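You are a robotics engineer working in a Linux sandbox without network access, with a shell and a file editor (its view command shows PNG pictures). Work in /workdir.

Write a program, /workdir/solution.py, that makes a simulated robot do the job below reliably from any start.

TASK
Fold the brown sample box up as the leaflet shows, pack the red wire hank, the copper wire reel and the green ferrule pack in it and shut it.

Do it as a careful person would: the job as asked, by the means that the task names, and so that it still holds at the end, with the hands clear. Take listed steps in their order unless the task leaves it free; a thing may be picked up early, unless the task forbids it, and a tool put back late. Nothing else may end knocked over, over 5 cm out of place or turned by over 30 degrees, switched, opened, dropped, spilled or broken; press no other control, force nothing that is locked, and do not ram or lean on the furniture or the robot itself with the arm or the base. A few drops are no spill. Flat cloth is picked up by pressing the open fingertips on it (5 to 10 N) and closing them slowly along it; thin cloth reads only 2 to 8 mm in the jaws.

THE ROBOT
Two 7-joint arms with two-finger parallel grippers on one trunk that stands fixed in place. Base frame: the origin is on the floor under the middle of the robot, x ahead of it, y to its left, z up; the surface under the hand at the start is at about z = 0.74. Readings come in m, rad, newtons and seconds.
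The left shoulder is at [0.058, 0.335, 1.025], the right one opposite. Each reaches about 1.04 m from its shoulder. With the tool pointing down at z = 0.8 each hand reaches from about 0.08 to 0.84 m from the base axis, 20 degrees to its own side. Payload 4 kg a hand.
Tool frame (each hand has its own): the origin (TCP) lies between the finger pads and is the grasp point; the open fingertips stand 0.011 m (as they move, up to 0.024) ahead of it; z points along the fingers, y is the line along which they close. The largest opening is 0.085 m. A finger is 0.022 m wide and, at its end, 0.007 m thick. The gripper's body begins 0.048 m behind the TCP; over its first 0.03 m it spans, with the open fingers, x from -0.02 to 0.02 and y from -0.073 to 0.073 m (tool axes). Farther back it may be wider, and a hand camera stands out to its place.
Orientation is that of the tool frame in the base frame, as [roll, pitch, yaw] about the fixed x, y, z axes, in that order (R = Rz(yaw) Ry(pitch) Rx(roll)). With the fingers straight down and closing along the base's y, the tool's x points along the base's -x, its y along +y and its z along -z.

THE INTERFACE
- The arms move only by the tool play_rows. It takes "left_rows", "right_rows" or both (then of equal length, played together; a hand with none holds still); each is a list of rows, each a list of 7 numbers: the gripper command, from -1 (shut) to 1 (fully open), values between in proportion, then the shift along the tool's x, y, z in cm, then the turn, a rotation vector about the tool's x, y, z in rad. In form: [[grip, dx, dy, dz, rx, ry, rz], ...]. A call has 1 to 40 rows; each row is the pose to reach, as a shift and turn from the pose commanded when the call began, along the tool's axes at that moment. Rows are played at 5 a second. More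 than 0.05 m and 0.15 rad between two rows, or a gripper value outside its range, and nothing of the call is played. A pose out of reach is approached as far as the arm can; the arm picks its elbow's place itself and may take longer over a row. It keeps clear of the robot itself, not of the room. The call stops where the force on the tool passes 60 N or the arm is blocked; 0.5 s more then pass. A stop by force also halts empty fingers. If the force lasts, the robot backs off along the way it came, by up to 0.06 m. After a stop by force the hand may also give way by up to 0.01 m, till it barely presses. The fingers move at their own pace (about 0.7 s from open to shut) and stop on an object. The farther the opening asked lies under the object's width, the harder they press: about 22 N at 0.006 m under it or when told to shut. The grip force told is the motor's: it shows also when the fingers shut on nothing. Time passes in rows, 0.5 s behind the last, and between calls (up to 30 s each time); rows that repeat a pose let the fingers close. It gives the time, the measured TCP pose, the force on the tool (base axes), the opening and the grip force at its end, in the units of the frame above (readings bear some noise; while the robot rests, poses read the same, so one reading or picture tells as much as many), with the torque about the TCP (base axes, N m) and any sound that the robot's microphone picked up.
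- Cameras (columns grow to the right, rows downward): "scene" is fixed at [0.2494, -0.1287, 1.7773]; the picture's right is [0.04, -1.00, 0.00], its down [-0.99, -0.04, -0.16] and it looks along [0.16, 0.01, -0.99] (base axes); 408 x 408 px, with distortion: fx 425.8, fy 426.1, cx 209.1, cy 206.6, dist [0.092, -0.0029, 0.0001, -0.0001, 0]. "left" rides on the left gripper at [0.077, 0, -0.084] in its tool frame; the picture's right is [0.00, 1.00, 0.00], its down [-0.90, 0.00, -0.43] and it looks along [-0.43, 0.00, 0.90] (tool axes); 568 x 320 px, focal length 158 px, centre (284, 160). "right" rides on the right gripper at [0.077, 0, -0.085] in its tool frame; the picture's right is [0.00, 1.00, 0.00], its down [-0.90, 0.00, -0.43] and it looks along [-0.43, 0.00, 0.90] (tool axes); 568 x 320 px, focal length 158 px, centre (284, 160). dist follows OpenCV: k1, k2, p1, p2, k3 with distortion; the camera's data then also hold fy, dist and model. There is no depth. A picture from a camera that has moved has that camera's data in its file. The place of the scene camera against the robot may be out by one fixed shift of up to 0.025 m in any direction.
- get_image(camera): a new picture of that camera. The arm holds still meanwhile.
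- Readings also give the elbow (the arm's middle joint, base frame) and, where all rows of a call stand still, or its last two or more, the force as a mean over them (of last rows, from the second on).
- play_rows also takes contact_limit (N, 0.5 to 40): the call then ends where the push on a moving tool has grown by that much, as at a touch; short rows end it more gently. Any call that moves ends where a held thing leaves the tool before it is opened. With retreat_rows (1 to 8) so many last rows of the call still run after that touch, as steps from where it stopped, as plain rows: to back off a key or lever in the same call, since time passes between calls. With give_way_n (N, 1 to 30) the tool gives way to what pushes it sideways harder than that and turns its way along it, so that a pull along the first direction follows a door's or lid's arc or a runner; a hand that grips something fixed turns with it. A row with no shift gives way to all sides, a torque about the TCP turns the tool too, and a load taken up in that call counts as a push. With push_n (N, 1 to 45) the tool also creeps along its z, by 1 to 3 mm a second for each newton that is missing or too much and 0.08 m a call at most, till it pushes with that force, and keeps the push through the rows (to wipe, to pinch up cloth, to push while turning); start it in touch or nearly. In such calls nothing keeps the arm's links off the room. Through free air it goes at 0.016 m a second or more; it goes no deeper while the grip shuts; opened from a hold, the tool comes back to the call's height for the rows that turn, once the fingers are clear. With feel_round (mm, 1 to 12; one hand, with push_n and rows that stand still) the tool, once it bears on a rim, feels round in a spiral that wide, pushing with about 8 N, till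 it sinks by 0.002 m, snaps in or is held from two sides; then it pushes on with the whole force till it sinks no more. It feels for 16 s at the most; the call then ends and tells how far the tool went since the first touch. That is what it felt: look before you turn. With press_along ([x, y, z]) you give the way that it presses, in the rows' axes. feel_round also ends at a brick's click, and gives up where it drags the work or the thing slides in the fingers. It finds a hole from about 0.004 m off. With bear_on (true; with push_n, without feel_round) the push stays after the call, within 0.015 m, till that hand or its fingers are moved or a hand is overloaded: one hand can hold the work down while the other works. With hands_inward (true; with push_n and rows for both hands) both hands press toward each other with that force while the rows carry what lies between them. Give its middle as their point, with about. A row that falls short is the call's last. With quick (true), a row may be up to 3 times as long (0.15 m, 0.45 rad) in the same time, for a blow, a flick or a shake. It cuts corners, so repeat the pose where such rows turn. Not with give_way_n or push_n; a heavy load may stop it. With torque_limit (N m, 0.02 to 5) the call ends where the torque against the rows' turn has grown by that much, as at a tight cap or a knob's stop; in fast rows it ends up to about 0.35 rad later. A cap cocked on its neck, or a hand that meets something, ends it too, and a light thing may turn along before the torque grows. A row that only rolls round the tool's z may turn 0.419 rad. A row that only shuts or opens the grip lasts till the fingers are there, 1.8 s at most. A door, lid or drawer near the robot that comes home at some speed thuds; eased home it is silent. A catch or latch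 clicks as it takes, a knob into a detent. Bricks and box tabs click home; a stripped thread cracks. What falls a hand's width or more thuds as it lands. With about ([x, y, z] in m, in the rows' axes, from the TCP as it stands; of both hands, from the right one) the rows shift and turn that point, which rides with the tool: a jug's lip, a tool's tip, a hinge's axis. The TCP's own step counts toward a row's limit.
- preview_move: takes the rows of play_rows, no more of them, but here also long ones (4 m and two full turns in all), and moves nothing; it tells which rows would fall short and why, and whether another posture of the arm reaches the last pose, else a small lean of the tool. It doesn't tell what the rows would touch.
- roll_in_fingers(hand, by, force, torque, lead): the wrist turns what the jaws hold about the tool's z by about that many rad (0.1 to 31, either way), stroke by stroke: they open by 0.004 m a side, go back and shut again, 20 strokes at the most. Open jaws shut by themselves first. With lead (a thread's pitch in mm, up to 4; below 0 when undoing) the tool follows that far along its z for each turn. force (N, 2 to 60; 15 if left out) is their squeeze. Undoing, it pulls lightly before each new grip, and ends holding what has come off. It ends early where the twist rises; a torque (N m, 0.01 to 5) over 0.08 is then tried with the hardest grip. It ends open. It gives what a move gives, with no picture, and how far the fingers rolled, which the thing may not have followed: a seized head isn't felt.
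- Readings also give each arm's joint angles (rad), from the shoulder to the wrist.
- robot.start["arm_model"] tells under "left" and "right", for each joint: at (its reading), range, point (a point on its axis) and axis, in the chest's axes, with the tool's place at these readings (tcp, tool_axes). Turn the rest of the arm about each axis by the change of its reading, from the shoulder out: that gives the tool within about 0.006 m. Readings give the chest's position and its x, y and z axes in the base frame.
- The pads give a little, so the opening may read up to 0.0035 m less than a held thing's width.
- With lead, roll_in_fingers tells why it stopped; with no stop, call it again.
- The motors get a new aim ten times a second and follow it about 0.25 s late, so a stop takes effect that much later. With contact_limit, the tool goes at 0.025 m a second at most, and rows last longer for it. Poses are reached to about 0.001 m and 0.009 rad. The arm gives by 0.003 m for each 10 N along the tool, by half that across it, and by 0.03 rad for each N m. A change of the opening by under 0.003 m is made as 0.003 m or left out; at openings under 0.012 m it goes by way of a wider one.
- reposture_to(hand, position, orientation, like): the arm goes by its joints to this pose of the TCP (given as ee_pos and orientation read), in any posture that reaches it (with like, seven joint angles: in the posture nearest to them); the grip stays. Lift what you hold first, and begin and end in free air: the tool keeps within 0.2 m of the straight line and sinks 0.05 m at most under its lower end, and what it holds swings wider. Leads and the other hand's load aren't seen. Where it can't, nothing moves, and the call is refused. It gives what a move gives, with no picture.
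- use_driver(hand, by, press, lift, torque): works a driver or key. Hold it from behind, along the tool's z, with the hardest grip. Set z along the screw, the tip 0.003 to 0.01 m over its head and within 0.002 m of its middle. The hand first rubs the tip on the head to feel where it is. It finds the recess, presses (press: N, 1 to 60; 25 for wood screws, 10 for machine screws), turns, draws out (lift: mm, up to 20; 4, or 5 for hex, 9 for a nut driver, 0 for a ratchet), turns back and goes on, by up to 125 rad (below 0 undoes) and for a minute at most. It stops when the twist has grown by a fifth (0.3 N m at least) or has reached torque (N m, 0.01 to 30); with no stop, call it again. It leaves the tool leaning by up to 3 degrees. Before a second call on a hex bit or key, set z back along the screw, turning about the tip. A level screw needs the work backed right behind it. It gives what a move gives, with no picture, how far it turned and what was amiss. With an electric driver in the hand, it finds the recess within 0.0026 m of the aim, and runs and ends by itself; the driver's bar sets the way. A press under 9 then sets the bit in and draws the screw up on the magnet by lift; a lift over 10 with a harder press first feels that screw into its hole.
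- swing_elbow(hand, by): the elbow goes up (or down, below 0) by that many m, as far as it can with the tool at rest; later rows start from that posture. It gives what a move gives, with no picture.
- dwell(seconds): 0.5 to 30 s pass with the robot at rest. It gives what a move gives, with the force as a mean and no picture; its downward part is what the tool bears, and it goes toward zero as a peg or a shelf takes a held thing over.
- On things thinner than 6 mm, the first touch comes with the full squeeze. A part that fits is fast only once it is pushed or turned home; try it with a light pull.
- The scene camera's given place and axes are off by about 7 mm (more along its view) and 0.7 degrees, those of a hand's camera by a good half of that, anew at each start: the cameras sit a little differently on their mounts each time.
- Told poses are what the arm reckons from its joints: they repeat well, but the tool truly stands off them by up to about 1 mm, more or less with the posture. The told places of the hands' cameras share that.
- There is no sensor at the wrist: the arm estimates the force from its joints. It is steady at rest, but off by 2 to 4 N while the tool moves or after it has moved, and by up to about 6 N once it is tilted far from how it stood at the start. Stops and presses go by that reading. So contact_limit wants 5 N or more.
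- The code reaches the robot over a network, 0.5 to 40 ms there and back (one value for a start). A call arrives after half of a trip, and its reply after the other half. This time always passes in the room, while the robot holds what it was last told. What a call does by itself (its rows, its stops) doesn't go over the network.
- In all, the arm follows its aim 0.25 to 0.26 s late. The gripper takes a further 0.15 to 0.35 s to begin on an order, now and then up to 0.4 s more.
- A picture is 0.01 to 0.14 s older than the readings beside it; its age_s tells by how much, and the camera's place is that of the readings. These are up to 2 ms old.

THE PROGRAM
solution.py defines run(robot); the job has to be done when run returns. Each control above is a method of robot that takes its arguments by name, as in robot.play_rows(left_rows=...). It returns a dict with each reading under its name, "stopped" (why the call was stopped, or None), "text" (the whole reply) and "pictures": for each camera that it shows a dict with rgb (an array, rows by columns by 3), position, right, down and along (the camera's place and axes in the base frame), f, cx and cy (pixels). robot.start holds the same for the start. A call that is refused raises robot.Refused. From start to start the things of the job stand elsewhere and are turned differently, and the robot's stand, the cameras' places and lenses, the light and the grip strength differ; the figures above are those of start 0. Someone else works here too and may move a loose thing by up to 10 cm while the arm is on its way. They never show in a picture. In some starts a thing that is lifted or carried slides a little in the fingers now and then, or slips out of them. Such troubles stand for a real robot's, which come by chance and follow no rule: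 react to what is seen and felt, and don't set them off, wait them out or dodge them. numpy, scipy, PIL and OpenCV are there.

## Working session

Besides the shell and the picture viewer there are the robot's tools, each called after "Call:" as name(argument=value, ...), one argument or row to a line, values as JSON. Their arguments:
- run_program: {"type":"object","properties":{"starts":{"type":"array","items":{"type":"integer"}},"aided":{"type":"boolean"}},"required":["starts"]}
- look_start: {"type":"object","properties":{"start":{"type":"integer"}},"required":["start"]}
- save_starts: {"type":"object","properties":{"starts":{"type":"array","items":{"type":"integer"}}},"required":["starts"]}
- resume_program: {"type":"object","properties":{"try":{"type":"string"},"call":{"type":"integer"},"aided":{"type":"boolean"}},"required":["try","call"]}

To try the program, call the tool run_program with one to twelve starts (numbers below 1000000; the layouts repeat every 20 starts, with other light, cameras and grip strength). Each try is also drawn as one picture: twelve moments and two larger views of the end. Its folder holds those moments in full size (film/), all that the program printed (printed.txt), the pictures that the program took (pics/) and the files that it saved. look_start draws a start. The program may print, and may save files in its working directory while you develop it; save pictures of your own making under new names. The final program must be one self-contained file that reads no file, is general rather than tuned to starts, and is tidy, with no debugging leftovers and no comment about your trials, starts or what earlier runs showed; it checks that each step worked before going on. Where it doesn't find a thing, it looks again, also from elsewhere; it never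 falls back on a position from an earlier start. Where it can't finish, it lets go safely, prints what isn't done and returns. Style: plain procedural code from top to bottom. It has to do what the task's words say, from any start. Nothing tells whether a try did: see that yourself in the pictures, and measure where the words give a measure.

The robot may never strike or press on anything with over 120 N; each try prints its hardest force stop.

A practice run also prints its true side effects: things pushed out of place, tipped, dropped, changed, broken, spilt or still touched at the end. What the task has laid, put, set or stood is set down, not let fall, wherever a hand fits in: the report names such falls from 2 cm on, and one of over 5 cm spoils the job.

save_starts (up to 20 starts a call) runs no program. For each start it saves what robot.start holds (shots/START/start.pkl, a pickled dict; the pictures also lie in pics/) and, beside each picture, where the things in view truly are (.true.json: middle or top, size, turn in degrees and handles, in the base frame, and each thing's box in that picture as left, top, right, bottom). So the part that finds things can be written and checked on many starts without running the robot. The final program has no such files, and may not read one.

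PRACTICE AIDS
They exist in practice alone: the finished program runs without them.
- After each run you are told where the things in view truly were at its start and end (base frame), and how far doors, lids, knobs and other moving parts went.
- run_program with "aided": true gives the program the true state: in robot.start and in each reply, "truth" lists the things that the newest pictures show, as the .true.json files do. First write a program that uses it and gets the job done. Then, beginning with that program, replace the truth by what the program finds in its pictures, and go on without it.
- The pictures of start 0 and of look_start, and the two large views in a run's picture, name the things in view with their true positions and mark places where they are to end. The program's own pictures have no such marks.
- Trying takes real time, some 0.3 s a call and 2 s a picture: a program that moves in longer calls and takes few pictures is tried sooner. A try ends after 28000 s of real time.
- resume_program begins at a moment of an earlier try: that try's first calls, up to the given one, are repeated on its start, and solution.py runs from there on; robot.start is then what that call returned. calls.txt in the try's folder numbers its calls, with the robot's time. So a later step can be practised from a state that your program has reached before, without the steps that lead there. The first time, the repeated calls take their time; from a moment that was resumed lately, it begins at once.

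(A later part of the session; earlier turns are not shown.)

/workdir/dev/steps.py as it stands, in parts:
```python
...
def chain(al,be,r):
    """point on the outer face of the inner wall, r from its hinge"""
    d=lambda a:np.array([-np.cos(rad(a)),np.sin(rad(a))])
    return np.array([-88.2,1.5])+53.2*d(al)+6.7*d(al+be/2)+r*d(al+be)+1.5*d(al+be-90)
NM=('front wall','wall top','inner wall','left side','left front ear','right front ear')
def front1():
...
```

```bash
cd /workdir; ./lg | head -6; sed -n '/^def edge_lift/,/return F/p' dev/steps.py; grep -h '^push\|^top' runs/02[0-9]*/log.txt runs/03[0-4]*/log.txt | sed 's/  */ /g;s/front wall/fw/g;s/wall top/wt/g;s/inner wall/iw/g;s/lid //g;s/box \[[^]]*\] [0-9.]* //;s/t=[0-9.]* |//' | grep -v '^top [0-9]' | sort -u | grep '^push' | cut -c1-150 | head -40
```

```text
/workdir/runs/035_start2
box [425.6 -62.2] 177.62 6
pressed box [-0. -0. 3.] 178.0 t=203.8 | r tip [ 0. 43. 5.7] cmd [ 3. 44.8 -9.9] F [ 2.9 -1.5 32.2] w 0.0
push 1.5 6.7 16.0 fw=-0.0 wt=0.8 iw=0.0 box [-0. -0. 3.] 178.0 t=207.5 | l tip [ 0.2 -166.6 1.1] cmd [ -0. -153.4 0.5] F [ -0.9 -19.6 3.5] w 63.2
 TEXT ['stopped in row 3 (Lhand): the held thing Lthe tool; the commanded pose is now the measured one']
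top fw=0.4 wt=0.9 iw=1.0 box [0. 3. 3.] 178.0 t=208.9 | l tip [ 0.2 -166.1 7.3] cmd [ 0.2 -166.1 7.2] F [-0. 0.3 -2.1] w 60.4
def edge_lift(h,H,n,L,cam,names,holder,W=60,push=10,top=60):
    H=np.array([*H,0.]); n=np.array([*n,0.])
    Rr=tool(n[:2],4,cam); sd=np.sign(Rr[:,1]@n)
    F=lambda r,z,w=W: fing(H+n*r+UP*z,Rr,w,sd)
    hh,at,Rh=holder
    play(**{hh:pose([*at,90],Rh,0),h:F(L+7,90)}); mv(h,F(L+7,8))
    mv(h,F(L+7,-5),step=2,contact_limit=6)
    z=(tipof(h)+sd*Rr[:,1]*W/2)[2]-1.5
    press(hh,at,Rh,(0,0,33))
    mv(h,F(L+2,z)); f0=force(h)@n
    play(**{hh:[shifted(hh,n*k) for k in (2,4,5)],h:[F(L-7*k/3,z) for k in (1,2,3,3)]}); f=force(h)@n-f0
    push=float(np.clip(7*16/max(f,5),7,16))
    play(**{hh:[shifted(hh,n*2)]*2,h:[F(L-push,z)]*2}); show(f'push {f0:.1f} {f:.1f} {push:.1f} '+angs(*names),h)
    def arc(a0,a,r): return [F(r*np.cos(rad(b)),z*max(0,1-b/20)+2*min(1,b/10)+r*np.sin(rad(b))) for b in np.linspace(a0,a,int(abs(a-a0)/4)+2)[1:]]
    mv(h,arc(0,top,L-push)); show('top '+angs(*names),h)
    mv(h,arc(top,24,L-push)[1::2]); mv(h,[F(L+7,22),F(L+7,3)],step=6); print('out '+angs(*names))
    return F
push -0.0 8.9 12.6 left wing=2.1  r tip [-88.5 251.6 3. ] cmd [-79.5 250. 0.4] F [-13.6 2.2 -1.1] w 61.6
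push -0.3 10.1 11.1 left wing=2.7  r tip [-90.7 250.6 3.3] cmd [-81. 250. 0.2] F [-13.1 0.4 -0.2] w 62.0
push -0.6 6.9 16.0 left wing=2.1  r tip [-87.7 251.8 2.6] cmd [-76.1 250. -0.6] F [-14.2 1.9 -0.5] w 62.0
push 1.0 9.4 11.9 flap=0.1  r tip [ 0. 314. 1.6] cmd [ 0. 304.3 0.6] F [ 2.3 18.5 1.6] w 62.8
push 1.2 5.7 16.0 right wing=0.2  l tip [ 90.1 213.3 1.4] cmd [ 76.1 213. 0.2] F [14.9 -4.9 3.7] w 62.8
push 1.4 8.4 13.3 left wing=2.0  r tip [-89.1 251.6 3.5] cmd [-78.8 250. 0.3] F [-15.7 1.1 -0.8] w 62.0
push 1.5 5.1 16.0 right wing=0.1  l tip [ 90.3 214.5 1.1] cmd [ 76.1 213. 0.1] F [15.8 -4.7 2.5] w 62.4
push 1.5 7.3 15.3 flap=0.5  r tip [ 0.2 313.5 1.7] cmd [ 0. 300.9 0.6] F [ 2.2 22.3 -0.4] w 63.2
push 1.7 8.4 13.3 flap=0.0  r tip [ 0.1 314.7 1.6] cmd [ 0. 302.9 0.6] F [-0.1 19.1 0.2] w 62.4
push 1.7 9.5 11.8 flap=0.2  r tip [ -0.6 314.1 1.7] cmd [ 0. 304.3 0.8] F [ 4.3 18.5 0.5] w 62.4
push 2.1 4.5 16.0 right wing=0.1  l tip [ 89.9 212.9 1.2] cmd [ 76.1 213. 0.5] F [16.8 -5.3 2.6] w 62.8
push 2.2 5.9 16.0 fw=-0.0 wt=0.8 iw=-0.0  l tip [ -0.2 -166.6 1.5] cmd [ -0. -153.4 0.3] F [ -2.6 -20. 2.3] w 63.2
push 2.6 0.5 16.0 right wing=0.3  r tip [ 76.4 250.2 5.6] cmd [ 76.1 250. 6.3] F [ 1.9 -0.6 0. ] w 60.0
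push 3.0 5.3 16.0 fw=-0.0 wt=0.8 iw=-0.0  l tip [ -0.2 -166.5 1.6] cmd [ -0. -153.4 0.4] F [ -2.4 -19.8 2.6] w 63.2
push 3.6 4.7 16.0 fw=-0.0 wt=0.8 iw=-0.0  l tip [ -0.1 -166.6 1.4] cmd [ -0. -153.4 0.3] F [ -2. -19.5 2.5] w 63.2
push flap=0.2  r tip [ -0.4 314.7 1.7] cmd [ 0. 306.2 0.1] F [ 0.7 18.5 5.9] w 62.4
push fw=-0.0 wt=0.8 iw=-0.0  l tip [ 0.1 -167.2 2. ] cmd [ -0. -161.4 0.3] F [-1.1 -9.7 3.8] w 62.0
push fw=0.0 wt=0.8 iw=-0.0  l tip [ 0.6 -167.7 1.7] cmd [ -0. -161.4 0.3] F [-0.6 -9.6 2.1] w 62.0
push left side=0.1  r tip [-102.5 25.5 2.1] cmd [-94.8 25. -0.1] F [-11.8 -2.4 -1. ] w 61.6
push left side=0.4  r tip [-102.7 26.4 2.1] cmd [-94.8 25. 0.2] F [-11.5 -0.3 -1.2] w 61.6
push left wing=0.2  l tip [-54.5 207.1 74.6] cmd [-54.5 207.1 74.5] F [ 0. -0.3 -2. ] w 60.4
push right side=0.1  r tip [102.5 24.7 1.6] cmd [94.8 25. 0.5] F [14.8 -2.5 2. ] w 61.6
push right side=0.1  r tip [102.5 25.4 1.7] cmd [94.8 25. 0.5] F [12.6 -3.3 2.3] w 61.6
push right wing=0.1  l tip [ 90.5 213.6 2.2] cmd [ 82.1 213. 0.2] F [ 7.8 -2. 0.1] w 61.6
```

```bash
cd /workdir; cat dev/lib.py; cat dev/steps.py; cat dev/e11.py; cat dev/e5.py
```

```text
import numpy as np, cv2
from scipy.spatial.transform import Rotation as Rot

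S = {}
L_, R_ = 'left', 'right'
rad = np.radians
def rot(rpy): return Rot.from_euler('xyz', rpy).as_matrix()
def about(axis, deg):
    axis=np.array(axis,float); return Rot.from_rotvec(axis/np.linalg.norm(axis)*rad(deg)).as_matrix()
def tiplen(w):
    ry = 37 - (85.4 - w)/2
    return 11 + np.sqrt(57.5**2 - ry**2) - 44
def frame(z,y):
    z=np.array(z,float); z/=np.linalg.norm(z); y=np.array(y,float); y-=z*(y@z); y/=np.linalg.norm(y)
    return np.array([np.cross(y,z),y,z]).T
def framex(z,x):
    z=np.array(z,float); z/=np.linalg.norm(z); x=np.array(x,float); x-=z*(x@z); x/=np.linalg.norm(x)
    return np.array([x,np.cross(z,x),z]).T
def note(r):
    if 'clock' in r:
        S['last'] = r
        for h in (L_,R_): S.setdefault('Q',{}).setdefault(h,[]).append(r[h+'_joint angles'])
    for t in r.get('truth',[]) or []:
        S.setdefault('T',{})[t['name'].replace('brown sample box ','')]=t
def meas(h):
    r=S['last']; return np.array(r[h+'_ee_pos'])*1000, rot(r[h+'_orientation'])
def init(robot):
    S.clear(); S['robot'] = robot; r = robot.start; note(r)
    if 'clock' not in r: r=robot.dwell(seconds=0.5); note(r)
    for h in (L_,R_):
        p,R=meas(h); w=r[h+'_gripper_width']*1000
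        S[h] = dict(p=p, R=R, w=85. if w>84 else 0. if w<2 else w)
def setbox(o,yaw):
    S['o']=np.array(o,float); S['B']=about([0,0,1],yaw)
def truebox():
    T=S['T']; b=T['brown sample box']; ys=[b['yaw']]
    o=np.array(T['inside']['top'])*1000; o[2]=740
    setbox(o,b['yaw'])
def pose(tip,R,w):
    """box-frame fingertip pose -> base frame TCP pose"""
    Rw=S['B']@R
    return (S['o']+S['B']@np.array(tip,float)-Rw[:,2]*tiplen(w), Rw, w)
def cur(h):
    c=S[h]; return (c['p'],c['R'],c['w'])
def tipof(h,m=True):
    p,R=meas(h) if m else cur(h)[:2]; w=S['last'][h+'_gripper_width']*1000 if m else S[h]['w']
    return S['B'].T@(p+R[:,2]*tiplen(w)-S['o'])
MID={L_:-30.,R_:30.}
D0=np.diag([1.,-1,-1])
def split(h,R):
    ax=np.cross([0,0,-1.],R[:,2]); s=np.linalg.norm(ax)
    sw=ax/s*np.arctan2(s,-R[2,2]) if s>1e-9 else np.zeros(3)
    x=Rot.from_rotvec(-sw).apply(R[:,0])
    phi=(np.degrees(np.arctan2(x[1],x[0]))-MID[h]+180)%360-180+MID[h]
    return sw,phi
def lerp(h,a,b,t):
    (s0,f0),(s1,f1)=split(h,a[1]),split(h,b[1])
    R=Rot.from_rotvec(s0+(s1-s0)*t).as_matrix()@about([0,0,1],f0+(f1-f0)*t)@D0
    return (a[0]+(b[0]-a[0])*t, R, a[2]+(b[2]-a[2])*t)
def turn(h,a,b):
    (s0,f0),(s1,f1)=split(h,a[1]),split(h,b[1])
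    return np.hypot(np.linalg.norm(s1-s0),rad(f1-f0))*1.0+0.3*min(np.linalg.norm(s1-s0),abs(rad(f1-f0)))
def play(left=None,right=None,step=40,astep=0.14,**kw):
    paths={h:(p if isinstance(p,list) else [p]) for h,p in ((L_,left),(R_,right)) if p is not None}
    n=max(len(p) for p in paths.values())
    for h in paths: paths[h]=[cur(h)]+paths[h]+[paths[h][-1]]*(n-len(paths[h]))
    dense={h:[] for h in paths}
    for i in range(n):
        k=1
        for h,p in paths.items():
            k=max(k,np.ceil(np.linalg.norm(p[i+1][0]-p[i][0])/step),np.ceil(turn(h,p[i],p[i+1])/astep))
        for h,p in paths.items():
            dense[h]+=[lerp(h,p[i],p[i+1],j/k) for j in range(1,int(k)+1)]
    m=len(next(iter(dense.values()))); i=0
    while i<m:
        n=min(40,m-i)
        for h,d in dense.items():
            tot=np.cumsum([turn(h,x,y) for x,y in zip([cur(h)]+d[i:i+n],d[i:i+n])]); n=min(n,max(1,int((tot<2.6).sum())))
        args={}
        for h,d in dense.items():
            p0,R0,_=cur(h)
            args[h+'_rows']=[[float(x) for x in (np.clip(w/42.5-1,-1,1),*(R0.T@(p-p0)/10),*Rot.from_matrix(R0.T@R).as_rotvec())] for p,R,w in d[i:i+n]]
        r=S['robot'].play_rows(**args,**kw); note(r)
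        ex=[l for l in r['text'].split('\n') if not l.startswith(('clock','left_','right_','chest','right joints','left joints','stops so far'))]
        if ex: print('   TEXT',[e[:150] for e in ex])
        bad=r['stopped'] or any('short' in l or 'out of reach' in l for l in ex)
        for h,d in dense.items():
            p,R,w=d[i+n-1]; S[h].update(p=p,R=R,w=w)
            if bad or 'push_n' in kw: S[h]['p'],S[h]['R']=meas(h)
        if r['stopped']: break
        if bad: break
        i+=n
    return r
def mv(h,path,**kw): return play(**{h:path},**kw)
def show(tag,*hs):
    r=S['last']; s=f"{tag} t={r['clock']}"
    for h in hs:
        s+=f" | {h[0]} tip {np.round(tipof(h),1)} cmd {np.round(tipof(h,False),1)} F {np.round(S['B'].T@r[h+'_contact_force'],1)} w {r[h+'_gripper_width']*1000:.1f}"
    print(s)
def snap(*cams):
    seen={}
    for c in cams or ('scene',):
        r=S['robot'].get_image(camera=c); note(r)
        for t in r.get('truth',[]) or []: seen[t['name'].replace('brown sample box ','')]=t
    b=seen.get('inside')
    print('      ',{k:t['now'] for k,t in seen.items() if 'now' in t and abs(t['now'])>0.4}, b and (np.round(S['B'].T@(np.array(b['top'])*1000-S['o'])),b['yaw']))
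    return r
def print(*a):
    with open('log.txt','a') as f: f.write(' '.join(str(x) for x in a)+'\n')
np.set_printoptions(suppress=True,linewidth=200)
def angs(*names):
    t={x['name'].replace('brown sample box ',''):x for x in S['last'].get('truth',[]) or []}
    s=' '.join(f"{n}={t[n]['now']}" if n in t else f'{n}=?' for n in names)
    if 'inside' in t: s+=f" box {np.round(S['B'].T@(np.array(t['inside']['top'])*1000-S['o']))} {t['inside']['yaw']}"
    return s
def fing(pt,R,w,side):
    """pose with the inner tip edge of one finger (side=+1: at tool +y) at pt"""
    return pose(np.array(pt,float)-side*R[:,1]*w/2,R,w)
def force(h): return S['B'].T@np.array(S['last'][h+'_contact_force'])
def shifted(h,d):
    p,R,w=cur(h); return (p+S['B']@np.array(d,float),R,w)
DOWN=np.array([0,0,-1.])
PIV={'back wall':(0,84.9),'front wall':(0,-88.2),'left side':(-81.5,-1.7),'right side':(81.5,-1.7)}
def truenow():
    return {x['name'].replace('brown sample box ',''):x for x in S['last'].get('truth',[]) or []}
def truebox(again=False):
    T=truenow(); A=[];B=[]
    if 'inside' in T: A.append((0,0)); B.append(T['inside']['top'][:2])
    if 'brown sample box' in T: A.append((0,-1.7)); B.append(T['brown sample box']['centre'][:2])
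    for k,p in PIV.items():
        if k in T: A.append(p); B.append(T[k]['pivot'][:2])
    if len(A)<4:
        note(S['robot'].get_image(camera='scene'))
        if not again: return truebox(True)
    A=np.array(A,float);B=np.array(B)*1000; a0,b0=A.mean(0),B.mean(0); H=(A-a0).T@(B-b0)
    a=np.degrees(np.arctan2(H[0,1]-H[1,0],H[0,0]+H[1,1]))
    if len(A)<4: a=T['inside']['yaw']
    o=b0-about([0,0,1],a)[:2,:2]@a0
    setbox([*o,740],a); print('box',o.round(1),round(a,2),len(A))
def tool(lean_to,lean,cam):
    """tool whose top leans by lean degrees toward the horizontal direction lean_to, camera toward cam"""
    d=np.array([*lean_to,0.]); d/=np.linalg.norm(d)
    return about(np.cross([0,0,1.],d),lean)@framex(DOWN,[*cam,0])
def press(h,at,R,want,top=3):
    mv(h,pose([*at,top+12],R,0)); f0=force(h)
    low=abs(R[2,0])*11+abs(R[2,1])*6.5
    mv(h,pose([*at,top+low-1],R,0),step=6)
    want=np.array(want,float)
    for k in (0.45,0.8,1,1):
        mv(h,[shifted(h,-0.5*(want*k-(force(h)-f0)))]*2)
    S[h]['f0']=f0; show('pressed '+angs(),h)
def lift(h,dz=80):
    t=tipof(h); R=S['B'].T@meas(h)[1]
    mv(h,[pose(t+[0,0,3],R,S[h]['w']),pose(t+[0,0,dz],R,S[h]['w'])])
    if np.linalg.norm(meas(h)[0]-S[h]['p'])>3: S[h]['p'],S[h]['R']=meas(h); print('resync',h)
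UP=np.array([0,0,1.])
def wait(t): note(S['robot'].dwell(seconds=t))
def mark(tag):
    for h in (L_,R_):
        q=np.array(S['Q'][h]); print('   q',h[0],q.min(0).round(1),q.max(0).round(1)); S['Q'][h]=[S['Q'][h][-1]]
    print('=====',tag,'t',S['last']['clock'])
def ready():
    for h,y in ((L_,0.2),(R_,-0.27)):
        r=S['robot'].reposture_to(hand=h,position=[0.42,y,1.03],orientation=[np.pi,0,0],like=[0.35,0.25,0,1.7,0,1.2,-0.35]); note(r)
        S[h]['p'],S[h]['R']=meas(h); print(h,r[h+'_joint angles'],r['stopped'])
def yawof(): return np.degrees(np.arctan2(S['B'][1,0],S['B'][0,0]))%360
def drag(to,yaw):
    at={L_:(0,-115),R_:(0,100)}
    R={L_:tool((0,-1),10,(0,-1)),R_:tool((0,1),10,(0,1))}
    both=lambda z:{h:pose([*at[h],z[h] if isinstance(z,dict) else z],R[h],0) for h in at}
    y0=yawof(); o0=S['o'].copy()
    play(**both(120)); play(**both(12)); f0={h:force(h)[2] for h in at}
    z={h:1. for h in at}
    for i in range(3):
        play(**{h:[p]*2 for h,p in both(z).items()},step=6)
        z={h:z[h]-0.4*(12-(force(h)[2]-f0[h])) for h in at}
    path={h:[] for h in at}
    n=int(max(np.linalg.norm(o0[:2]-to)/10,abs(yaw-y0)/3))+1
    for t in np.linspace(0,1,n+1)[1:]:
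        setbox(o0+(np.array([*to,740])-o0)*t,y0+(yaw-y0)*t)
        for h,p in both(z).items(): path[h].append(p)
    play(**path); show('dragged '+angs(),L_,R_); play(**both(10),step=6); play(**both(120))
def edge_lift(h,H,n,L,cam,names,holder,W=60,push=10,top=60):
    H=np.array([*H,0.]); n=np.array([*n,0.])
    Rr=tool(n[:2],4,cam); sd=np.sign(Rr[:,1]@n)
    F=lambda r,z,w=W: fing(H+n*r+UP*z,Rr,w,sd)
    hh,at,Rh=holder
    play(**{hh:pose([*at,90],Rh,0),h:F(L+7,90)}); mv(h,F(L+7,8))
    mv(h,F(L+7,-5),step=2,contact_limit=6)
    z=(tipof(h)+sd*Rr[:,1]*W/2)[2]-1.5
    press(hh,at,Rh,(0,0,33))
    mv(h,F(L+2,z)); f0=force(h)@n
    play(**{hh:[shifted(hh,n*k) for k in (2,4,5)],h:[F(L-7*k/3,z) for k in (1,2,3,3)]}); f=force(h)@n-f0
    push=float(np.clip(7*16/max(f,5),7,16))
    play(**{hh:[shifted(hh,n*2)]*2,h:[F(L-push,z)]*2}); show(f'push {f0:.1f} {f:.1f} {push:.1f} '+angs(*names),h)
    def arc(a0,a,r): return [F(r*np.cos(rad(b)),z*max(0,1-b/20)+2*min(1,b/10)+r*np.sin(rad(b))) for b in np.linspace(a0,a,int(abs(a-a0)/4)+2)[1:]]
    mv(h,arc(0,top,L-push)); show('top '+angs(*names),h)
    mv(h,arc(top,24,L-push)[1::2]); mv(h,[F(L+7,22),F(L+7,3)],step=6); print('out '+angs(*names))
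    return F
def crease(h,H,n,L,cam,name,top,holder):
    F=edge_lift(h,H,n,L,cam,[name],holder)
    def arc2(b):
        t=rad(b); r=L-2
        if b<86: return F(r*np.cos(t)+1.5*np.sin(t),1.5+r*np.sin(t)-1.5*np.cos(t)-14)
        r=L-15
        return F(r*np.cos(t)+1.5*np.sin(t),1.5+r*np.sin(t)-1.5*np.cos(t))
    mv(h,[arc2(b) for b in np.linspace(30,top,20)])
    wait(8); show('held '+angs(name),h)
    mv(h,[arc2(b) for b in np.linspace(top,70,9)[1:]]+[F(L*0.4,110)]); lift(holder[0]); print('end '+angs(name))
def sides():
    hold=(L_,(0,-35),tool((0,-1),30,(0,-1)))
    for s,nm in ((1,'right side'),(-1,'left side')):
        crease(R_,(s*81.5,25),(s,0),53.2,(0,1),nm,TOP[s],hold); snap('right'); truebox()
def ears(e,top=152):
    """e=-1 front, +1 back"""
    h,hh=(L_,R_) if e<0 else (R_,L_)
    Rh=tool((0,-e),15,(0,-e)); R=tool((0,e),0,(0,e)); v0=-84.9 if e<0 else 81.5; Z=20
    for s in (1,-1):
        nm=('right' if s>0 else 'left'); names=(nm+' side',nm+(' front' if e<0 else ' back')+' ear')
        P=lambda a,b,z=Z: pose([s*(81.5-a),v0-e*b,z],R,0)
        G=lambda z,w: pose([s*81.5,-e*30-e*(z-28)*0.27,z],Rh,w)
        def arc(th,r=44):
            t=rad(th); a=r*np.sin(t)-1.5*np.cos(t); b=-r*np.cos(t)-1.5*np.sin(t)
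            return P(a-6.5*np.clip(np.cos(t)*4,-1,1),b-11*np.clip(th/25,-1,1))
        play(**{h:P(-48,-14,100),hh:G(100,36)}); play(**{h:P(-48,-14),hh:G(28,36)}); mv(hh,[G(28,0)]*4); show('grip '+angs(*names),hh)
        mv(h,[arc(t) for t in np.linspace(-50,top,20)[1:]])
        wait(8); print('held',angs(*names))
        mv(h,[arc(t) for t in np.linspace(top,75,8)[1:]]); p=tipof(h,False); mv(hh,[G(28,36)]*3)
        play(**{h:pose([p[0],p[1],100],R,0),hh:G(100,36)}); print('rest',angs(*names))
    snap(h)
def chain(al,be,r):
    """point on the outer face of the inner wall, r from its hinge"""
    d=lambda a:np.array([-np.cos(rad(a)),np.sin(rad(a))])
    return np.array([-88.2,1.5])+53.2*d(al)+6.7*d(al+be/2)+r*d(al+be)+1.5*d(al+be-90)
NM=('front wall','wall top','inner wall','left side','left front ear','right front ear')
def front1():
    hold=(R_,(0,42),tool((0,1),20,(0,1)))
    edge_lift(L_,(0,-145),(0,-1),54.3,(-1,0),NM[:3],hold,push=8)
def short(*n):
    t=truenow(); return ' '.join(str(t[k]['now']) if k in t else '?' for k in n)
def rollpose(al,be,r,push=0):
    ab=al+be
    R=tool((0,1),np.interp(ab,[195,250],[0,6]),(0,-1)); x=-R[:,0]
    if ab<88: v,z=chain(al,be,51); z-=np.interp(ab,[40,88],[17,9]); c=1
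    elif ab<180: v,z=chain(al,be,r); c=1
    else: v,z=chain(al,be,r); c=-1
    return pose(np.array([0,v-push,z])-c*11*x,R,0)

def E(v,z,lean=0):
    R=tool((0,-1),lean,(0,-1)); return pose(np.array([0,v,z])+11*R[:,0],R,0)
def EP(r,a,l): return E(-88.2-r*np.cos(rad(a)),1.5+r*np.sin(rad(a)),l)
def front2():
    mv(L_,[pose([0,-240,70],S['B'].T@cur(L_)[1],S[L_]['w']),E(-210,70,20),E(-210,70,20),E(-210,10,20)])
    mv(L_,[EP(*p) for p in ((102,4.5,20),(98,11,24),(94,20,28),(88,34,28),(88,50,20),(88,70,8),(89,90,0),(90,104,0))],step=12); print(short(*NM),force(L_).round(1))
    wait(5); mv(L_,[EP(92,80,5),EP(100,50,20),E(-195,40,25),E(-185,14,25)]); print(short(*NM))
def front3():
    R=tool((0,-1),0,(0,-1))
    mv(L_,[EP(*p) for p in ((60,15,25),(44,30,25),(42,55,20),(42,75,12),(42,88,6))],step=12); print('upright',short(*NM),force(L_).round(1))
    mv(L_,[E(-89.7,60,2),E(-89,70)],step=8); print('risen',short(*NM),force(L_).round(1))
    for t in (20,40,60,80):
        mv(L_,E(-88.2+17*np.sin(rad(t)),55+17*np.cos(rad(t))),step=3); print('arc',short(*NM),force(L_).round(1),tipof(L_).round(1),angs())
    mv(L_,[E(-70,53)]*2,step=3); print('top',short(*NM),force(L_).round(1),tipof(L_).round(1))
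    for k in range(5):
        f=force(L_)[2]
        if f>33 or tipof(L_)[2]<50: break
        mv(L_,[shifted(L_,[0,0,-0.35*(38-f)])]*2,step=3); print('top',short(*NM),force(L_).round(1),tipof(L_).round(1))
    wait(5); print('held',short(*NM))
    mv(L_,[E(-70,57),E(-55,57),E(-35,55),rollpose(90,115,41)],step=6); print('slid',short(*NM),force(L_).round(1))
    mv(L_,[rollpose(90,b,41) for b in (120,130,140,150,158)],step=10); print(short(*NM),force(L_).round(1),tipof(L_).round(1))
    f0=force(L_)[1]; back=0
    for k in range(10):
        f=force(L_)[1]-f0
        if f>23: break
        d=np.clip((max(f,0)+5)/1.7-back,0,4); back+=d
        r=play(left=[shifted(L_,[0,-2.5*k,0]) for k in (1,2,2)],right=[shifted(R_,[0,d*k/2,0]) for k in (1,2,2)]); print(short(*NM),force(L_).round(1),tipof(L_).round(1),force(R_).round(1),angs())
    t=tipof(L_); Rl=S['B'].T@cur(L_)[1]
    play(left=[pose(t+[0,2,-3],Rl,0)],right=[shifted(R_,[0,-back,0])],step=2); print('eased',short(*NM),force(L_).round(1),angs())
    mv(L_,[pose(t+[0,15,0],Rl,0),pose(t+[0,20,20],Rl,0),pose(t+[0,20,65],Rl,0),pose([0,-76,75],R,0),pose([0,-76,62],R,0)],step=15); print(short(*NM))
    mv(L_,[pose([0,-76,46],R,0)]*2,step=2); print(short(*NM),force(L_).round(1),tipof(L_).round(1))
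    mv(L_,pose([0,-76,110],R,0),step=15); lift(R_,120); snap('left')
def wings(top=167):
    crease(L_,(77,213),(1,0),45,(0,-1),'right lid wing',top,(R_,(0,276),tool((0,1),30,(0,1)))); snap('left'); truebox()
    mv(L_,pose([0,100,120],tool((0,-1),20,(0,-1)),0))
    crease(R_,(-77,250),(-1,0),45,(0,1),'left lid wing',top,(L_,(0,170),tool((0,-1),20,(0,-1)))); snap('right'); truebox()
def flap(top=115):
    hold=(L_,(0,175),tool((0,-1),18,(0,-1)))
    crease(R_,(0,301.1),(0,1),45,(-1,0),'lid flap',top,hold); snap('right'); truebox()

def vz(a): return np.array([0,np.cos(rad(a)),np.sin(rad(a))])
def lidpt(a,lam,r): return np.array([0,84.9,1.5])+52.9*vz(a)+r*vz(a+lam)
def backup():
    Rh=tool((0,-1),28,(0,-1))
    mv(L_,[pose([0,100,130],Rh,0),pose([0,0,100],Rh,0)]); press(L_,(0,0),Rh,(0,0,15))
    def G(a,fl,w,r=16):
        return pose(lidpt(a,0,163.3)+r*vz(fl),tool((0,1),90-fl,(-1,0)),w)
    mv(R_,[G(0,72,34,100),G(0,72,34,50)]); mv(R_,G(0,72,34),step=12); mv(R_,[G(0,72,0)]*3); show('pinched '+angs('lid flap'),R_)
    for a0,a1 in ((0,30),(30,60),(60,90)):
        mv(R_,[G(a,72+a*0.55,0) for a in np.linspace(a0,a1,9)[1:]]); show(angs('back wall','lid','lid flap'),R_,L_)
    wait(7); snap('scene')
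    mv(R_,[G(a,72+a*0.55+(90-a)*0.3,0) for a in np.linspace(90,48,10)[1:]]); show(angs('back wall','lid','lid flap'),R_)
    mv(R_,[G(48,111,40)]*3+[G(48,111,40,100)]); lift(L_,120); snap('scene'); snap('right')
def run(robot):
    init(robot); truebox()
    front1(); front2(); front3(); truebox(); mark('front')
    if truenow()['front wall']['now']<85: return
    wings(); mark('wings')
    flap(130); mark('flap')
    backup(); mark('back')
def run(robot):
    init(robot); truebox(); ready(); mark('ready')
    drag(np.array([430,-50]),180); snap('scene'); truebox(); mark('dragged')
    sides(); mark('sides')
    ears(1); truebox(); mark('back ears')
    ears(-1); truebox(); mark('front ears')
    front1(); mark('front1'); front2(); mark('front2')
```

```bash
cd /workdir; cat lg; cat pv; ls runs | tail -8; ls runs/035_start2; ./lg | tail -40
```

```text
#!/bin/bash
d=$(ls -d /workdir/runs/* | tail -${1:-1} | head -1); echo $d; find $d -name log.txt | xargs cat | grep -v 'TEXT \["stopped in row .*as was asked' | sed 's/  */ /g;s/front wall/fw/g;s/wall top/wt/g;s/inner wall/iw/g;s/left /L/g;s/right /R/g;s/front ear/fe/g;s/back ear/be/g;s/back wall/bw/g;s/lid wing/wing/g;s/lid flap/flap/g'
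for t in $(find $d -name log.txt | xargs grep '^=====' | awk '{print $NF}'); do grep " $t s " $d/calls.txt | tail -1; done
#!/usr/bin/env python3
import sys,glob,cv2,numpy as np,os
a=sys.argv[1:]
d=sorted(glob.glob('/workdir/runs/*'))[-1]
if a and a[0].startswith('r='): d=glob.glob('/workdir/runs/'+a.pop(0)[2:]+'*')[0]
sc=1.0
if a and a[0].startswith('s='): sc=float(a.pop(0)[2:])
fs=sorted(f for f in glob.glob(d+'/pics/*.png') if not os.path.basename(f).startswith('000'))
if a:
    sel=[]
    for x in a:
        if ':' in x: i,j=x.split(':'); sel+=fs[int(i) if i else None:int(j) if j else None]
        else: sel.append(fs[int(x)])
    fs=sel
ims=[]
for f in fs:
    im=cv2.imread(f); s=320/im.shape[0]*sc; im=cv2.resize(im,None,fx=s,fy=s,interpolation=cv2.INTER_CUBIC)
    cv2.putText(im,os.path.basename(f)[:-4],(3,14),0,0.5,(0,255,255),1); ims.append(im)
W=1720; rows=[[]]
for im in ims:
    if rows[-1] and sum(i.shape[1] for i in rows[-1])+im.shape[1]>W: rows.append([])
    rows[-1].append(im)
rows=[np.hstack([i[:int(320*sc)] for i in r]) for r in rows]; w=max(r.shape[1] for r in rows)
cv2.imwrite('/workdir/v.png',np.vstack([np.pad(r,((0,0),(0,w-r.shape[1]),(0,0))) for r in rows])); print(d,[os.path.basename(f) for f in fs])
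028_start2
029_start2
030_start2
031_start2
032_start2
033_start2
034_start2
035_start2
calls.txt
film
film.png
log.txt
pics
printed.txt
solution.py
/workdir/runs/035_start2
box [425.6 -62.2] 177.62 6
pressed box [-0. -0. 3.] 178.0 t=203.8 | r tip [ 0. 43. 5.7] cmd [ 3. 44.8 -9.9] F [ 2.9 -1.5 32.2] w 0.0
push 1.5 6.7 16.0 fw=-0.0 wt=0.8 iw=0.0 box [-0. -0. 3.] 178.0 t=207.5 | l tip [ 0.2 -166.6 1.1] cmd [ -0. -153.4 0.5] F [ -0.9 -19.6 3.5] w 63.2
 TEXT ['stopped in row 3 (Lhand): the held thing Lthe tool; the commanded pose is now the measured one']
top fw=0.4 wt=0.9 iw=1.0 box [0. 3. 3.] 178.0 t=208.9 | l tip [ 0.2 -166.1 7.3] cmd [ 0.2 -166.1 7.2] F [-0. 0.3 -2.1] w 60.4
out fw=0.4 wt=0.9 iw=1.0 box [0. 3. 3.] 178.0
0.4 0.9 1.0 89.1 92.9 92.7 [-1.1 0.5 -1.5]
0.4 0.9 0.9 89.1 92.9 92.7
upR0.4 0.9 0.9 89.1 92.9 92.7 [-0.2 -1.5 -2.2]
risen 0.4 0.9 0.9 89.1 92.9 92.7 [-0.6 -0.7 -0.9]
arc 0.4 0.9 0.9 89.1 92.9 92.7 [-0.4 -1.2 -1.7] [ -0.1 -93.5 70.8] box [-1. 3. 3.] 178.0
arc 0.4 0.9 0.9 89.1 92.9 92.7 [-1.4 -0.6 -0.9] [ -0.4 -88.8 68.4] box [-1. 3. 3.] 178.0
arc 0.4 0.9 0.9 89.1 92.9 92.7 [-1.8 -0.5 -1.4] [ 0.1 -84.4 64.2] box [-1. 3. 3.] 178.0
arc 0.4 0.9 0.9 89.1 92.9 92.7 [-1.3 -0.7 -0.7] [ 0.3 -82.9 58.2] box [-1. 3. 3.] 178.0
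top 0.4 0.9 0.9 89.1 92.9 92.7 [-0.7 -1.3 -1.2] [ -0.2 -80.8 53. ]
top 0.4 0.9 0.9 89.1 92.9 92.7 [ 0.1 -0.3 -2. ] [ -0.2 -81.1 39.2]
held 0.4 0.9 0.9 89.1 92.9 92.7
slid 0.3 0.9 0.9 89.1 92.9 92.7 [-0.9 -0.1 -0.8]
0.3 0.9 0.9 89.1 92.9 92.7 [-0. 0.1 -1.3] [ -0.3 -53.6 17.3]
0.3 0.9 0.9 89.1 92.9 92.7 [ 0.3 0.8 -1.2] [ -0.7 -58.9 17.4] [ 2.3 -3.1 3.2] box [-1. 4. 3.] 177.0
0.3 0.9 0.9 89.1 92.9 92.7 [-1.7 1. -1.2] [ -0.8 -63.9 18. ] [ 2.3 -2.9 3.5] box [-1. 5. 3.] 177.0
0.3 0.9 0.9 89.1 92.9 92.7 [-1.4 0.7 -1.6] [ -0.1 -68.6 17.9] [ 2.4 -2.9 3.5] box [-1. 5. 3.] 177.0
0.3 0.9 0.9 89.1 92.9 92.7 [-1.2 -0.2 -1.4] [ -0.5 -74. 17.7] [ 2.4 -2.7 3.6] box [-1. 5. 3.] 177.0
0.3 0.9 0.9 89.1 92.9 92.7 [-1.1 1. -2.8] [ -0.1 -78.7 17.7] [ 2.4 -2.7 3.5] box [-1. 5. 3.] 177.0
0.3 0.9 0.9 89.1 92.9 92.7 [-1.7 0.2 -1.5] [ -0.1 -83.7 17.7] [ 2.3 -2.7 3.5] box [-1. 5. 3.] 177.0
0.3 0.9 0.9 89.1 92.9 92.7 [-1. -0. -2.] [ -0.6 -89.1 17.3] [ 2.4 -2.6 3.5] box [-1. 5. 3.] 177.0
0.3 0.9 0.9 89.1 92.9 92.7 [-0.3 -0. -1.5] [ -0.2 -94.4 17.6] [ 2.4 -2.6 3.6] box [-1. 5. 3.] 177.0
0.3 0.9 0.9 89.1 92.9 92.7 [-0.7 0.2 -1. ] [ -0.2 -99.4 17.6] [ 2.4 -2.6 3.6] box [-1. 5. 3.] 177.0
0.3 0.9 0.9 89.1 92.9 92.7 [-1.7 0.2 -1.4] [ -0.1 -103.4 17.5] [ 2.4 -2.6 3.6] box [-1. 5. 3.] 177.0
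eased 0.3 0.8 0.9 89.1 92.9 92.7 [-1.7 -0.7 -1.5] box [-1. 4. 3.] 177.0
0.3 0.8 0.9 89.1 92.9 92.7
0.3 0.8 0.9 89.1 92.9 92.7 [ 1.1 -0.6 -1.5] [ -0.2 -76.7 46.5]
resync right
 {'Lfe': 92.9, 'Rfe': 92.7, 'wt': 0.8, 'Lbe': 90.6, 'Rbe': 94.5, 'Rside': 90.7, 'Lside': 89.1, 'iw': 0.9} (array([-1., 3., 3.]), 178.0)
box [425.9 -65.2] 177.43 6
 q l [-0.1 0.5 -0.3 1.6 -0.7 0.4 -2.1] [ 1. 0.8 0.4 2.1 0. 1. -0.5]
 q r [ 0.2 0.4 -0.2 1.7 -0.8 0.3 -1.6] [ 0.4 0.7 0.1 2.1 -0.5 0.8 -1.2]
===== front t 270.6
127 270.6 s play_rows
```

```bash
cd /workdir; for d in runs/02[0-9]* runs/03*; do f=$d/log.txt; [ -f $f ] && grep -A2 -E '^push' $f | grep -vE '^--' | sed "s/^/${d:5:3} /;s/  */ /g;s/front wall/fw/g;s/wall top/wt/g;s/inner wall/iw/g;s/box \[[^]]*\] [0-9.]*//" | grep -E '^[0-9]+ (push|top)' | cut -c1-170; done
```

```text
022 push right side=0.1  t=40.4 | r tip [102.5 25.4 1.7] cmd [94.8 25. 0.5] F [12.6 -3.3 2.3] w 61.6
022 top right side=51.7  t=44.2 | r tip [80.8 27. 42.9] cmd [73.2 25. 41.5] F [13.2 -1.1 6.1] w 61.6
022 push left side=0.4  t=82.7 | r tip [-102.7 26.4 2.1] cmd [-94.8 25. 0.2] F [-11.5 -0.3 -1.2] w 61.6
022 top left side=56.6  t=86.4 | r tip [-79. 26.6 45.9] cmd [-73.2 25. 41.5] F [-7.5 -0.3 4. ] w 61.2
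023 push right side=0.1  t=40.5 | r tip [102.5 24.7 1.6] cmd [94.8 25. 0.5] F [14.8 -2.5 2. ] w 61.6
023 top right side=51.2  t=44.3 | r tip [81. 26. 42.5] cmd [73.2 25. 41.5] F [12.9 -0.1 5.6] w 61.6
023 push left side=0.1  t=79.0 | r tip [-102.5 25.5 2.1] cmd [-94.8 25. -0.1] F [-11.8 -2.4 -1. ] w 61.6
023 top left side=55.7  t=82.7 | r tip [-79.2 25.9 45.6] cmd [-73.2 25. 41.5] F [-6.6 -0.7 2.4] w 61.2
023 push fw=0.0 wt=0.8 iw=-0.0  t=206.0 | l tip [ 0.6 -167.7 1.7] cmd [ -0. -161.4 0.3] F [-0.6 -9.6 2.1] w 62.0
023 top fw=-0.1 wt=22.4 iw=35.7  t=209.8 | l tip [ 0.8 -143.6 46. ] cmd [ -0. -138.2 44.2] F [ 1.2 -9. 4.8] w 62.0
028 push fw=-0.0 wt=0.8 iw=-0.0  t=205.8 | l tip [ 0.1 -167.2 2. ] cmd [ -0. -161.4 0.3] F [-1.1 -9.7 3.8] w 62.0
028 top fw=-0.1 wt=38.2 iw=17.3  t=209.5 | l tip [ 0.3 -143.9 46.8] cmd [ -0. -138.2 44.2] F [ 0.2 -8.7 5. ] w 62.0
028 push right lid wing=0.1  t=258.6 | l tip [ 90.5 213.6 2.2] cmd [ 82.1 213. 0.2] F [ 7.8 -2. 0.1] w 61.6
028 top right lid wing=0.2  t=262.3 | l tip [ 64.9 212.3 36.7] cmd [ 64.6 213. 34.4] F [-0.6 -0.8 -1.2] w 60.4
028 push left lid wing=0.2  t=297.4 | l tip [-54.5 207.1 74.6] cmd [-54.5 207.1 74.5] F [ 0. -0.3 -2. ] w 60.4
028 top left lid wing=0.2  t=298.8 | l tip [-55.6 207.1 73.4] cmd [-55.6 207.1 73.3] F [-0.7 0.3 -1.5] w 60.4
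028 push lid flap=0.2  t=327.8 | r tip [ -0.4 314.7 1.7] cmd [ 0. 306.2 0.1] F [ 0.7 18.5 5.9] w 62.4
028 top lid flap=56.7  t=331.5 | r tip [ -0.4 294.5 38.9] cmd [ -0. 288.7 34.4] F [ 4. 11.5 12.2] w 62.0
029 push 2.2 5.9 16.0 fw=-0.0 wt=0.8 iw=-0.0  t=207.1 | l tip [ -0.2 -166.6 1.5] cmd [ -0. -153.4 0.3] F [ -2.6 -20. 2.3] w 63.2
029 top fw=-0.2 wt=6.1 iw=53.5  t=210.8 | l tip [ 0. -142.6 44.4] cmd [ -0. -134.2 37.3] F [ 2.6 -12.8 12.2] w 62.8
029 push 2.6 0.5 16.0 right lid wing=0.3  t=272.9 | r tip [ 76.4 250.2 5.6] cmd [ 76.1 250. 6.3] F [ 1.9 -0.6 0. ] w 60.0
029 top right lid wing=0.3  t=276.6 | r tip [ 61.2 249.6 28.8] cmd [ 61.6 250. 29.2] F [ 2.3 -1.1 -0.4] w 60.0
029 push 1.4 8.4 13.3 left lid wing=2.0  t=312.2 | r tip [-89.1 251.6 3.5] cmd [-78.8 250. 0.3] F [-15.7 1.1 -0.8] w 62.0
029 top left lid wing=52.8  t=316.0 | r tip [-71.1 251.8 37.3] cmd [-62.9 250. 31.5] F [-10.1 4.5 5.7] w 61.6
029 push 1.7 8.4 13.3 lid flap=0.0  t=353.5 | r tip [ 0.1 314.7 1.6] cmd [ 0. 302.9 0.6] F [-0.1 19.1 0.2] w 62.4
029 top lid flap=55.8  t=357.3 | r tip [ 0.2 294.7 38.1] cmd [ 0. 287. 31.5] F [ 2.1 13. 14.1] w 62.4
030 push 1.5 5.1 16.0 right lid wing=0.1  t=269.4 | l tip [ 90.3 214.5 1.1] cmd [ 76.1 213. 0.1] F [15.8 -4.7 2.5] w 62.4
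030 top right lid wing=47.6  t=273.2 | l tip [ 74.4 214.3 34.1] cmd [ 61.6 213. 29.2] F [14.5 -6.2 7.6] w 62.8
030 push -0.3 10.1 11.1 left lid wing=2.7  t=311.4 | r tip [-90.7 250.6 3.3] cmd [-81. 250. 0.2] F [-13.1 0.4 -0.2] w 62.0
030 top left lid wing=55.9  t=315.1 | r tip [-70.7 251.4 38.5] cmd [-64. 250. 33.4] F [-7.7 0.3 4.3] w 61.6
030 push 1.5 7.3 15.3 lid flap=0.5  t=352.6 | r tip [ 0.2 313.5 1.7] cmd [ 0. 300.9 0.6] F [ 2.2 22.3 -0.4] w 63.2
030 top lid flap=53.5  t=356.3 | r tip [ 0.4 295.4 36.8] cmd [ -0. 286. 29.8] F [ 6.5 14.5 16.3] w 63.2
031 push 1.2 5.7 16.0 right lid wing=0.2  t=280.0 | l tip [ 90.1 213.3 1.4] cmd [ 76.1 213. 0.2] F [14.9 -4.9 3.7] w 62.8
031 top right lid wing=47.3  t=283.7 | l tip [ 74.2 213. 33.8] cmd [ 61.6 213. 29.2] F [15.4 -6.4 8.1] w 62.8
031 push -0.6 6.9 16.0 left lid wing=2.1  t=322.5 | r tip [-87.7 251.8 2.6] cmd [-76.1 250. -0.6] F [-14.2 1.9 -0.5] w 62.0
031 top left lid wing=49.8  t=326.2 | r tip [-71.6 251.7 35.2] cmd [-61.6 250. 29.2] F [-9.5 3.4 5.6] w 62.0
031 push 1.0 9.4 11.9 lid flap=0.1  t=363.4 | r tip [ 0. 314. 1.6] cmd [ 0. 304.3 0.6] F [ 2.3 18.5 1.6] w 62.8
031 top lid flap=57.3  t=367.2 | r tip [ 0. 293.5 39.1] cmd [ -0. 287.7 32.8] F [ 4.1 10.3 12.5] w 62.4
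033 push 3.6 4.7 16.0 fw=-0.0 wt=0.8 iw=-0.0  t=207.1 | l tip [ -0.1 -166.6 1.4] cmd [ -0. -153.4 0.3] F [ -2. -19.5 2.5] w 63.2
033 top fw=-0.2 wt=6.3 iw=53.2  t=210.8 | l tip [ 0.2 -142.8 44.3] cmd [ -0. -134.2 37.3] F [ 2.3 -12.2 12.6] w 62.8
033 push 2.1 4.5 16.0 right lid wing=0.1  t=291.6 | l tip [ 89.9 212.9 1.2] cmd [ 76.1 213. 0.5] F [16.8 -5.3 2.6] w 62.8
033 top right lid wing=47.9  t=295.4 | l tip [ 73.6 212.9 34.3] cmd [ 61.6 213. 29.2] F [14.2 -6.9 7.6] w 62.8
033 push -0.0 8.9 12.6 left lid wing=2.1  t=333.4 | r tip [-88.5 251.6 3. ] cmd [-79.5 250. 0.4] F [-13.6 2.2 -1.1] w 61.6
033 top left lid wing=53.5  t=337.2 | r tip [-70.2 252.1 37.2] cmd [-63.3 250. 32.1] F [-8.9 2.1 5.4] w 61.6
033 push 1.7 9.5 11.8 lid flap=0.2  t=374.4 | r tip [ -0.6 314.1 1.7] cmd [ 0. 304.3 0.8] F [ 4.3 18.5 0.5] w 62.4
033 top lid flap=56.8  t=378.1 | r tip [ -0.4 294.2 38.7] cmd [ 0. 287.8 32.8] F [ 2.9 12.1 11.6] w 62.4
034 push 3.0 5.3 16.0 fw=-0.0 wt=0.8 iw=-0.0  t=207.1 | l tip [ -0.2 -166.5 1.6] cmd [ -0. -153.4 0.4] F [ -2.4 -19.8 2.6] w 63.2
034 top fw=-0.2 wt=6.2 iw=52.6  t=210.8 | l tip [ -0.4 -142.1 44.3] cmd [ -0. -134.2 37.3] F [ 2. -12.4 11.8] w 62.8
035 push 1.5 6.7 16.0 fw=-0.0 wt=0.8 iw=0.0  t=207.5 | l tip [ 0.2 -166.6 1.1] cmd [ -0. -153.4 0.5] F [ -0.9 -19.6 3.5] w 63.2
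035 top fw=0.4 wt=0.9 iw=1.0  t=208.9 | l tip [ 0.2 -166.1 7.3] cmd [ 0.2 -166.1 7.2] F [-0. 0.3 -2.1] w 60.4
```

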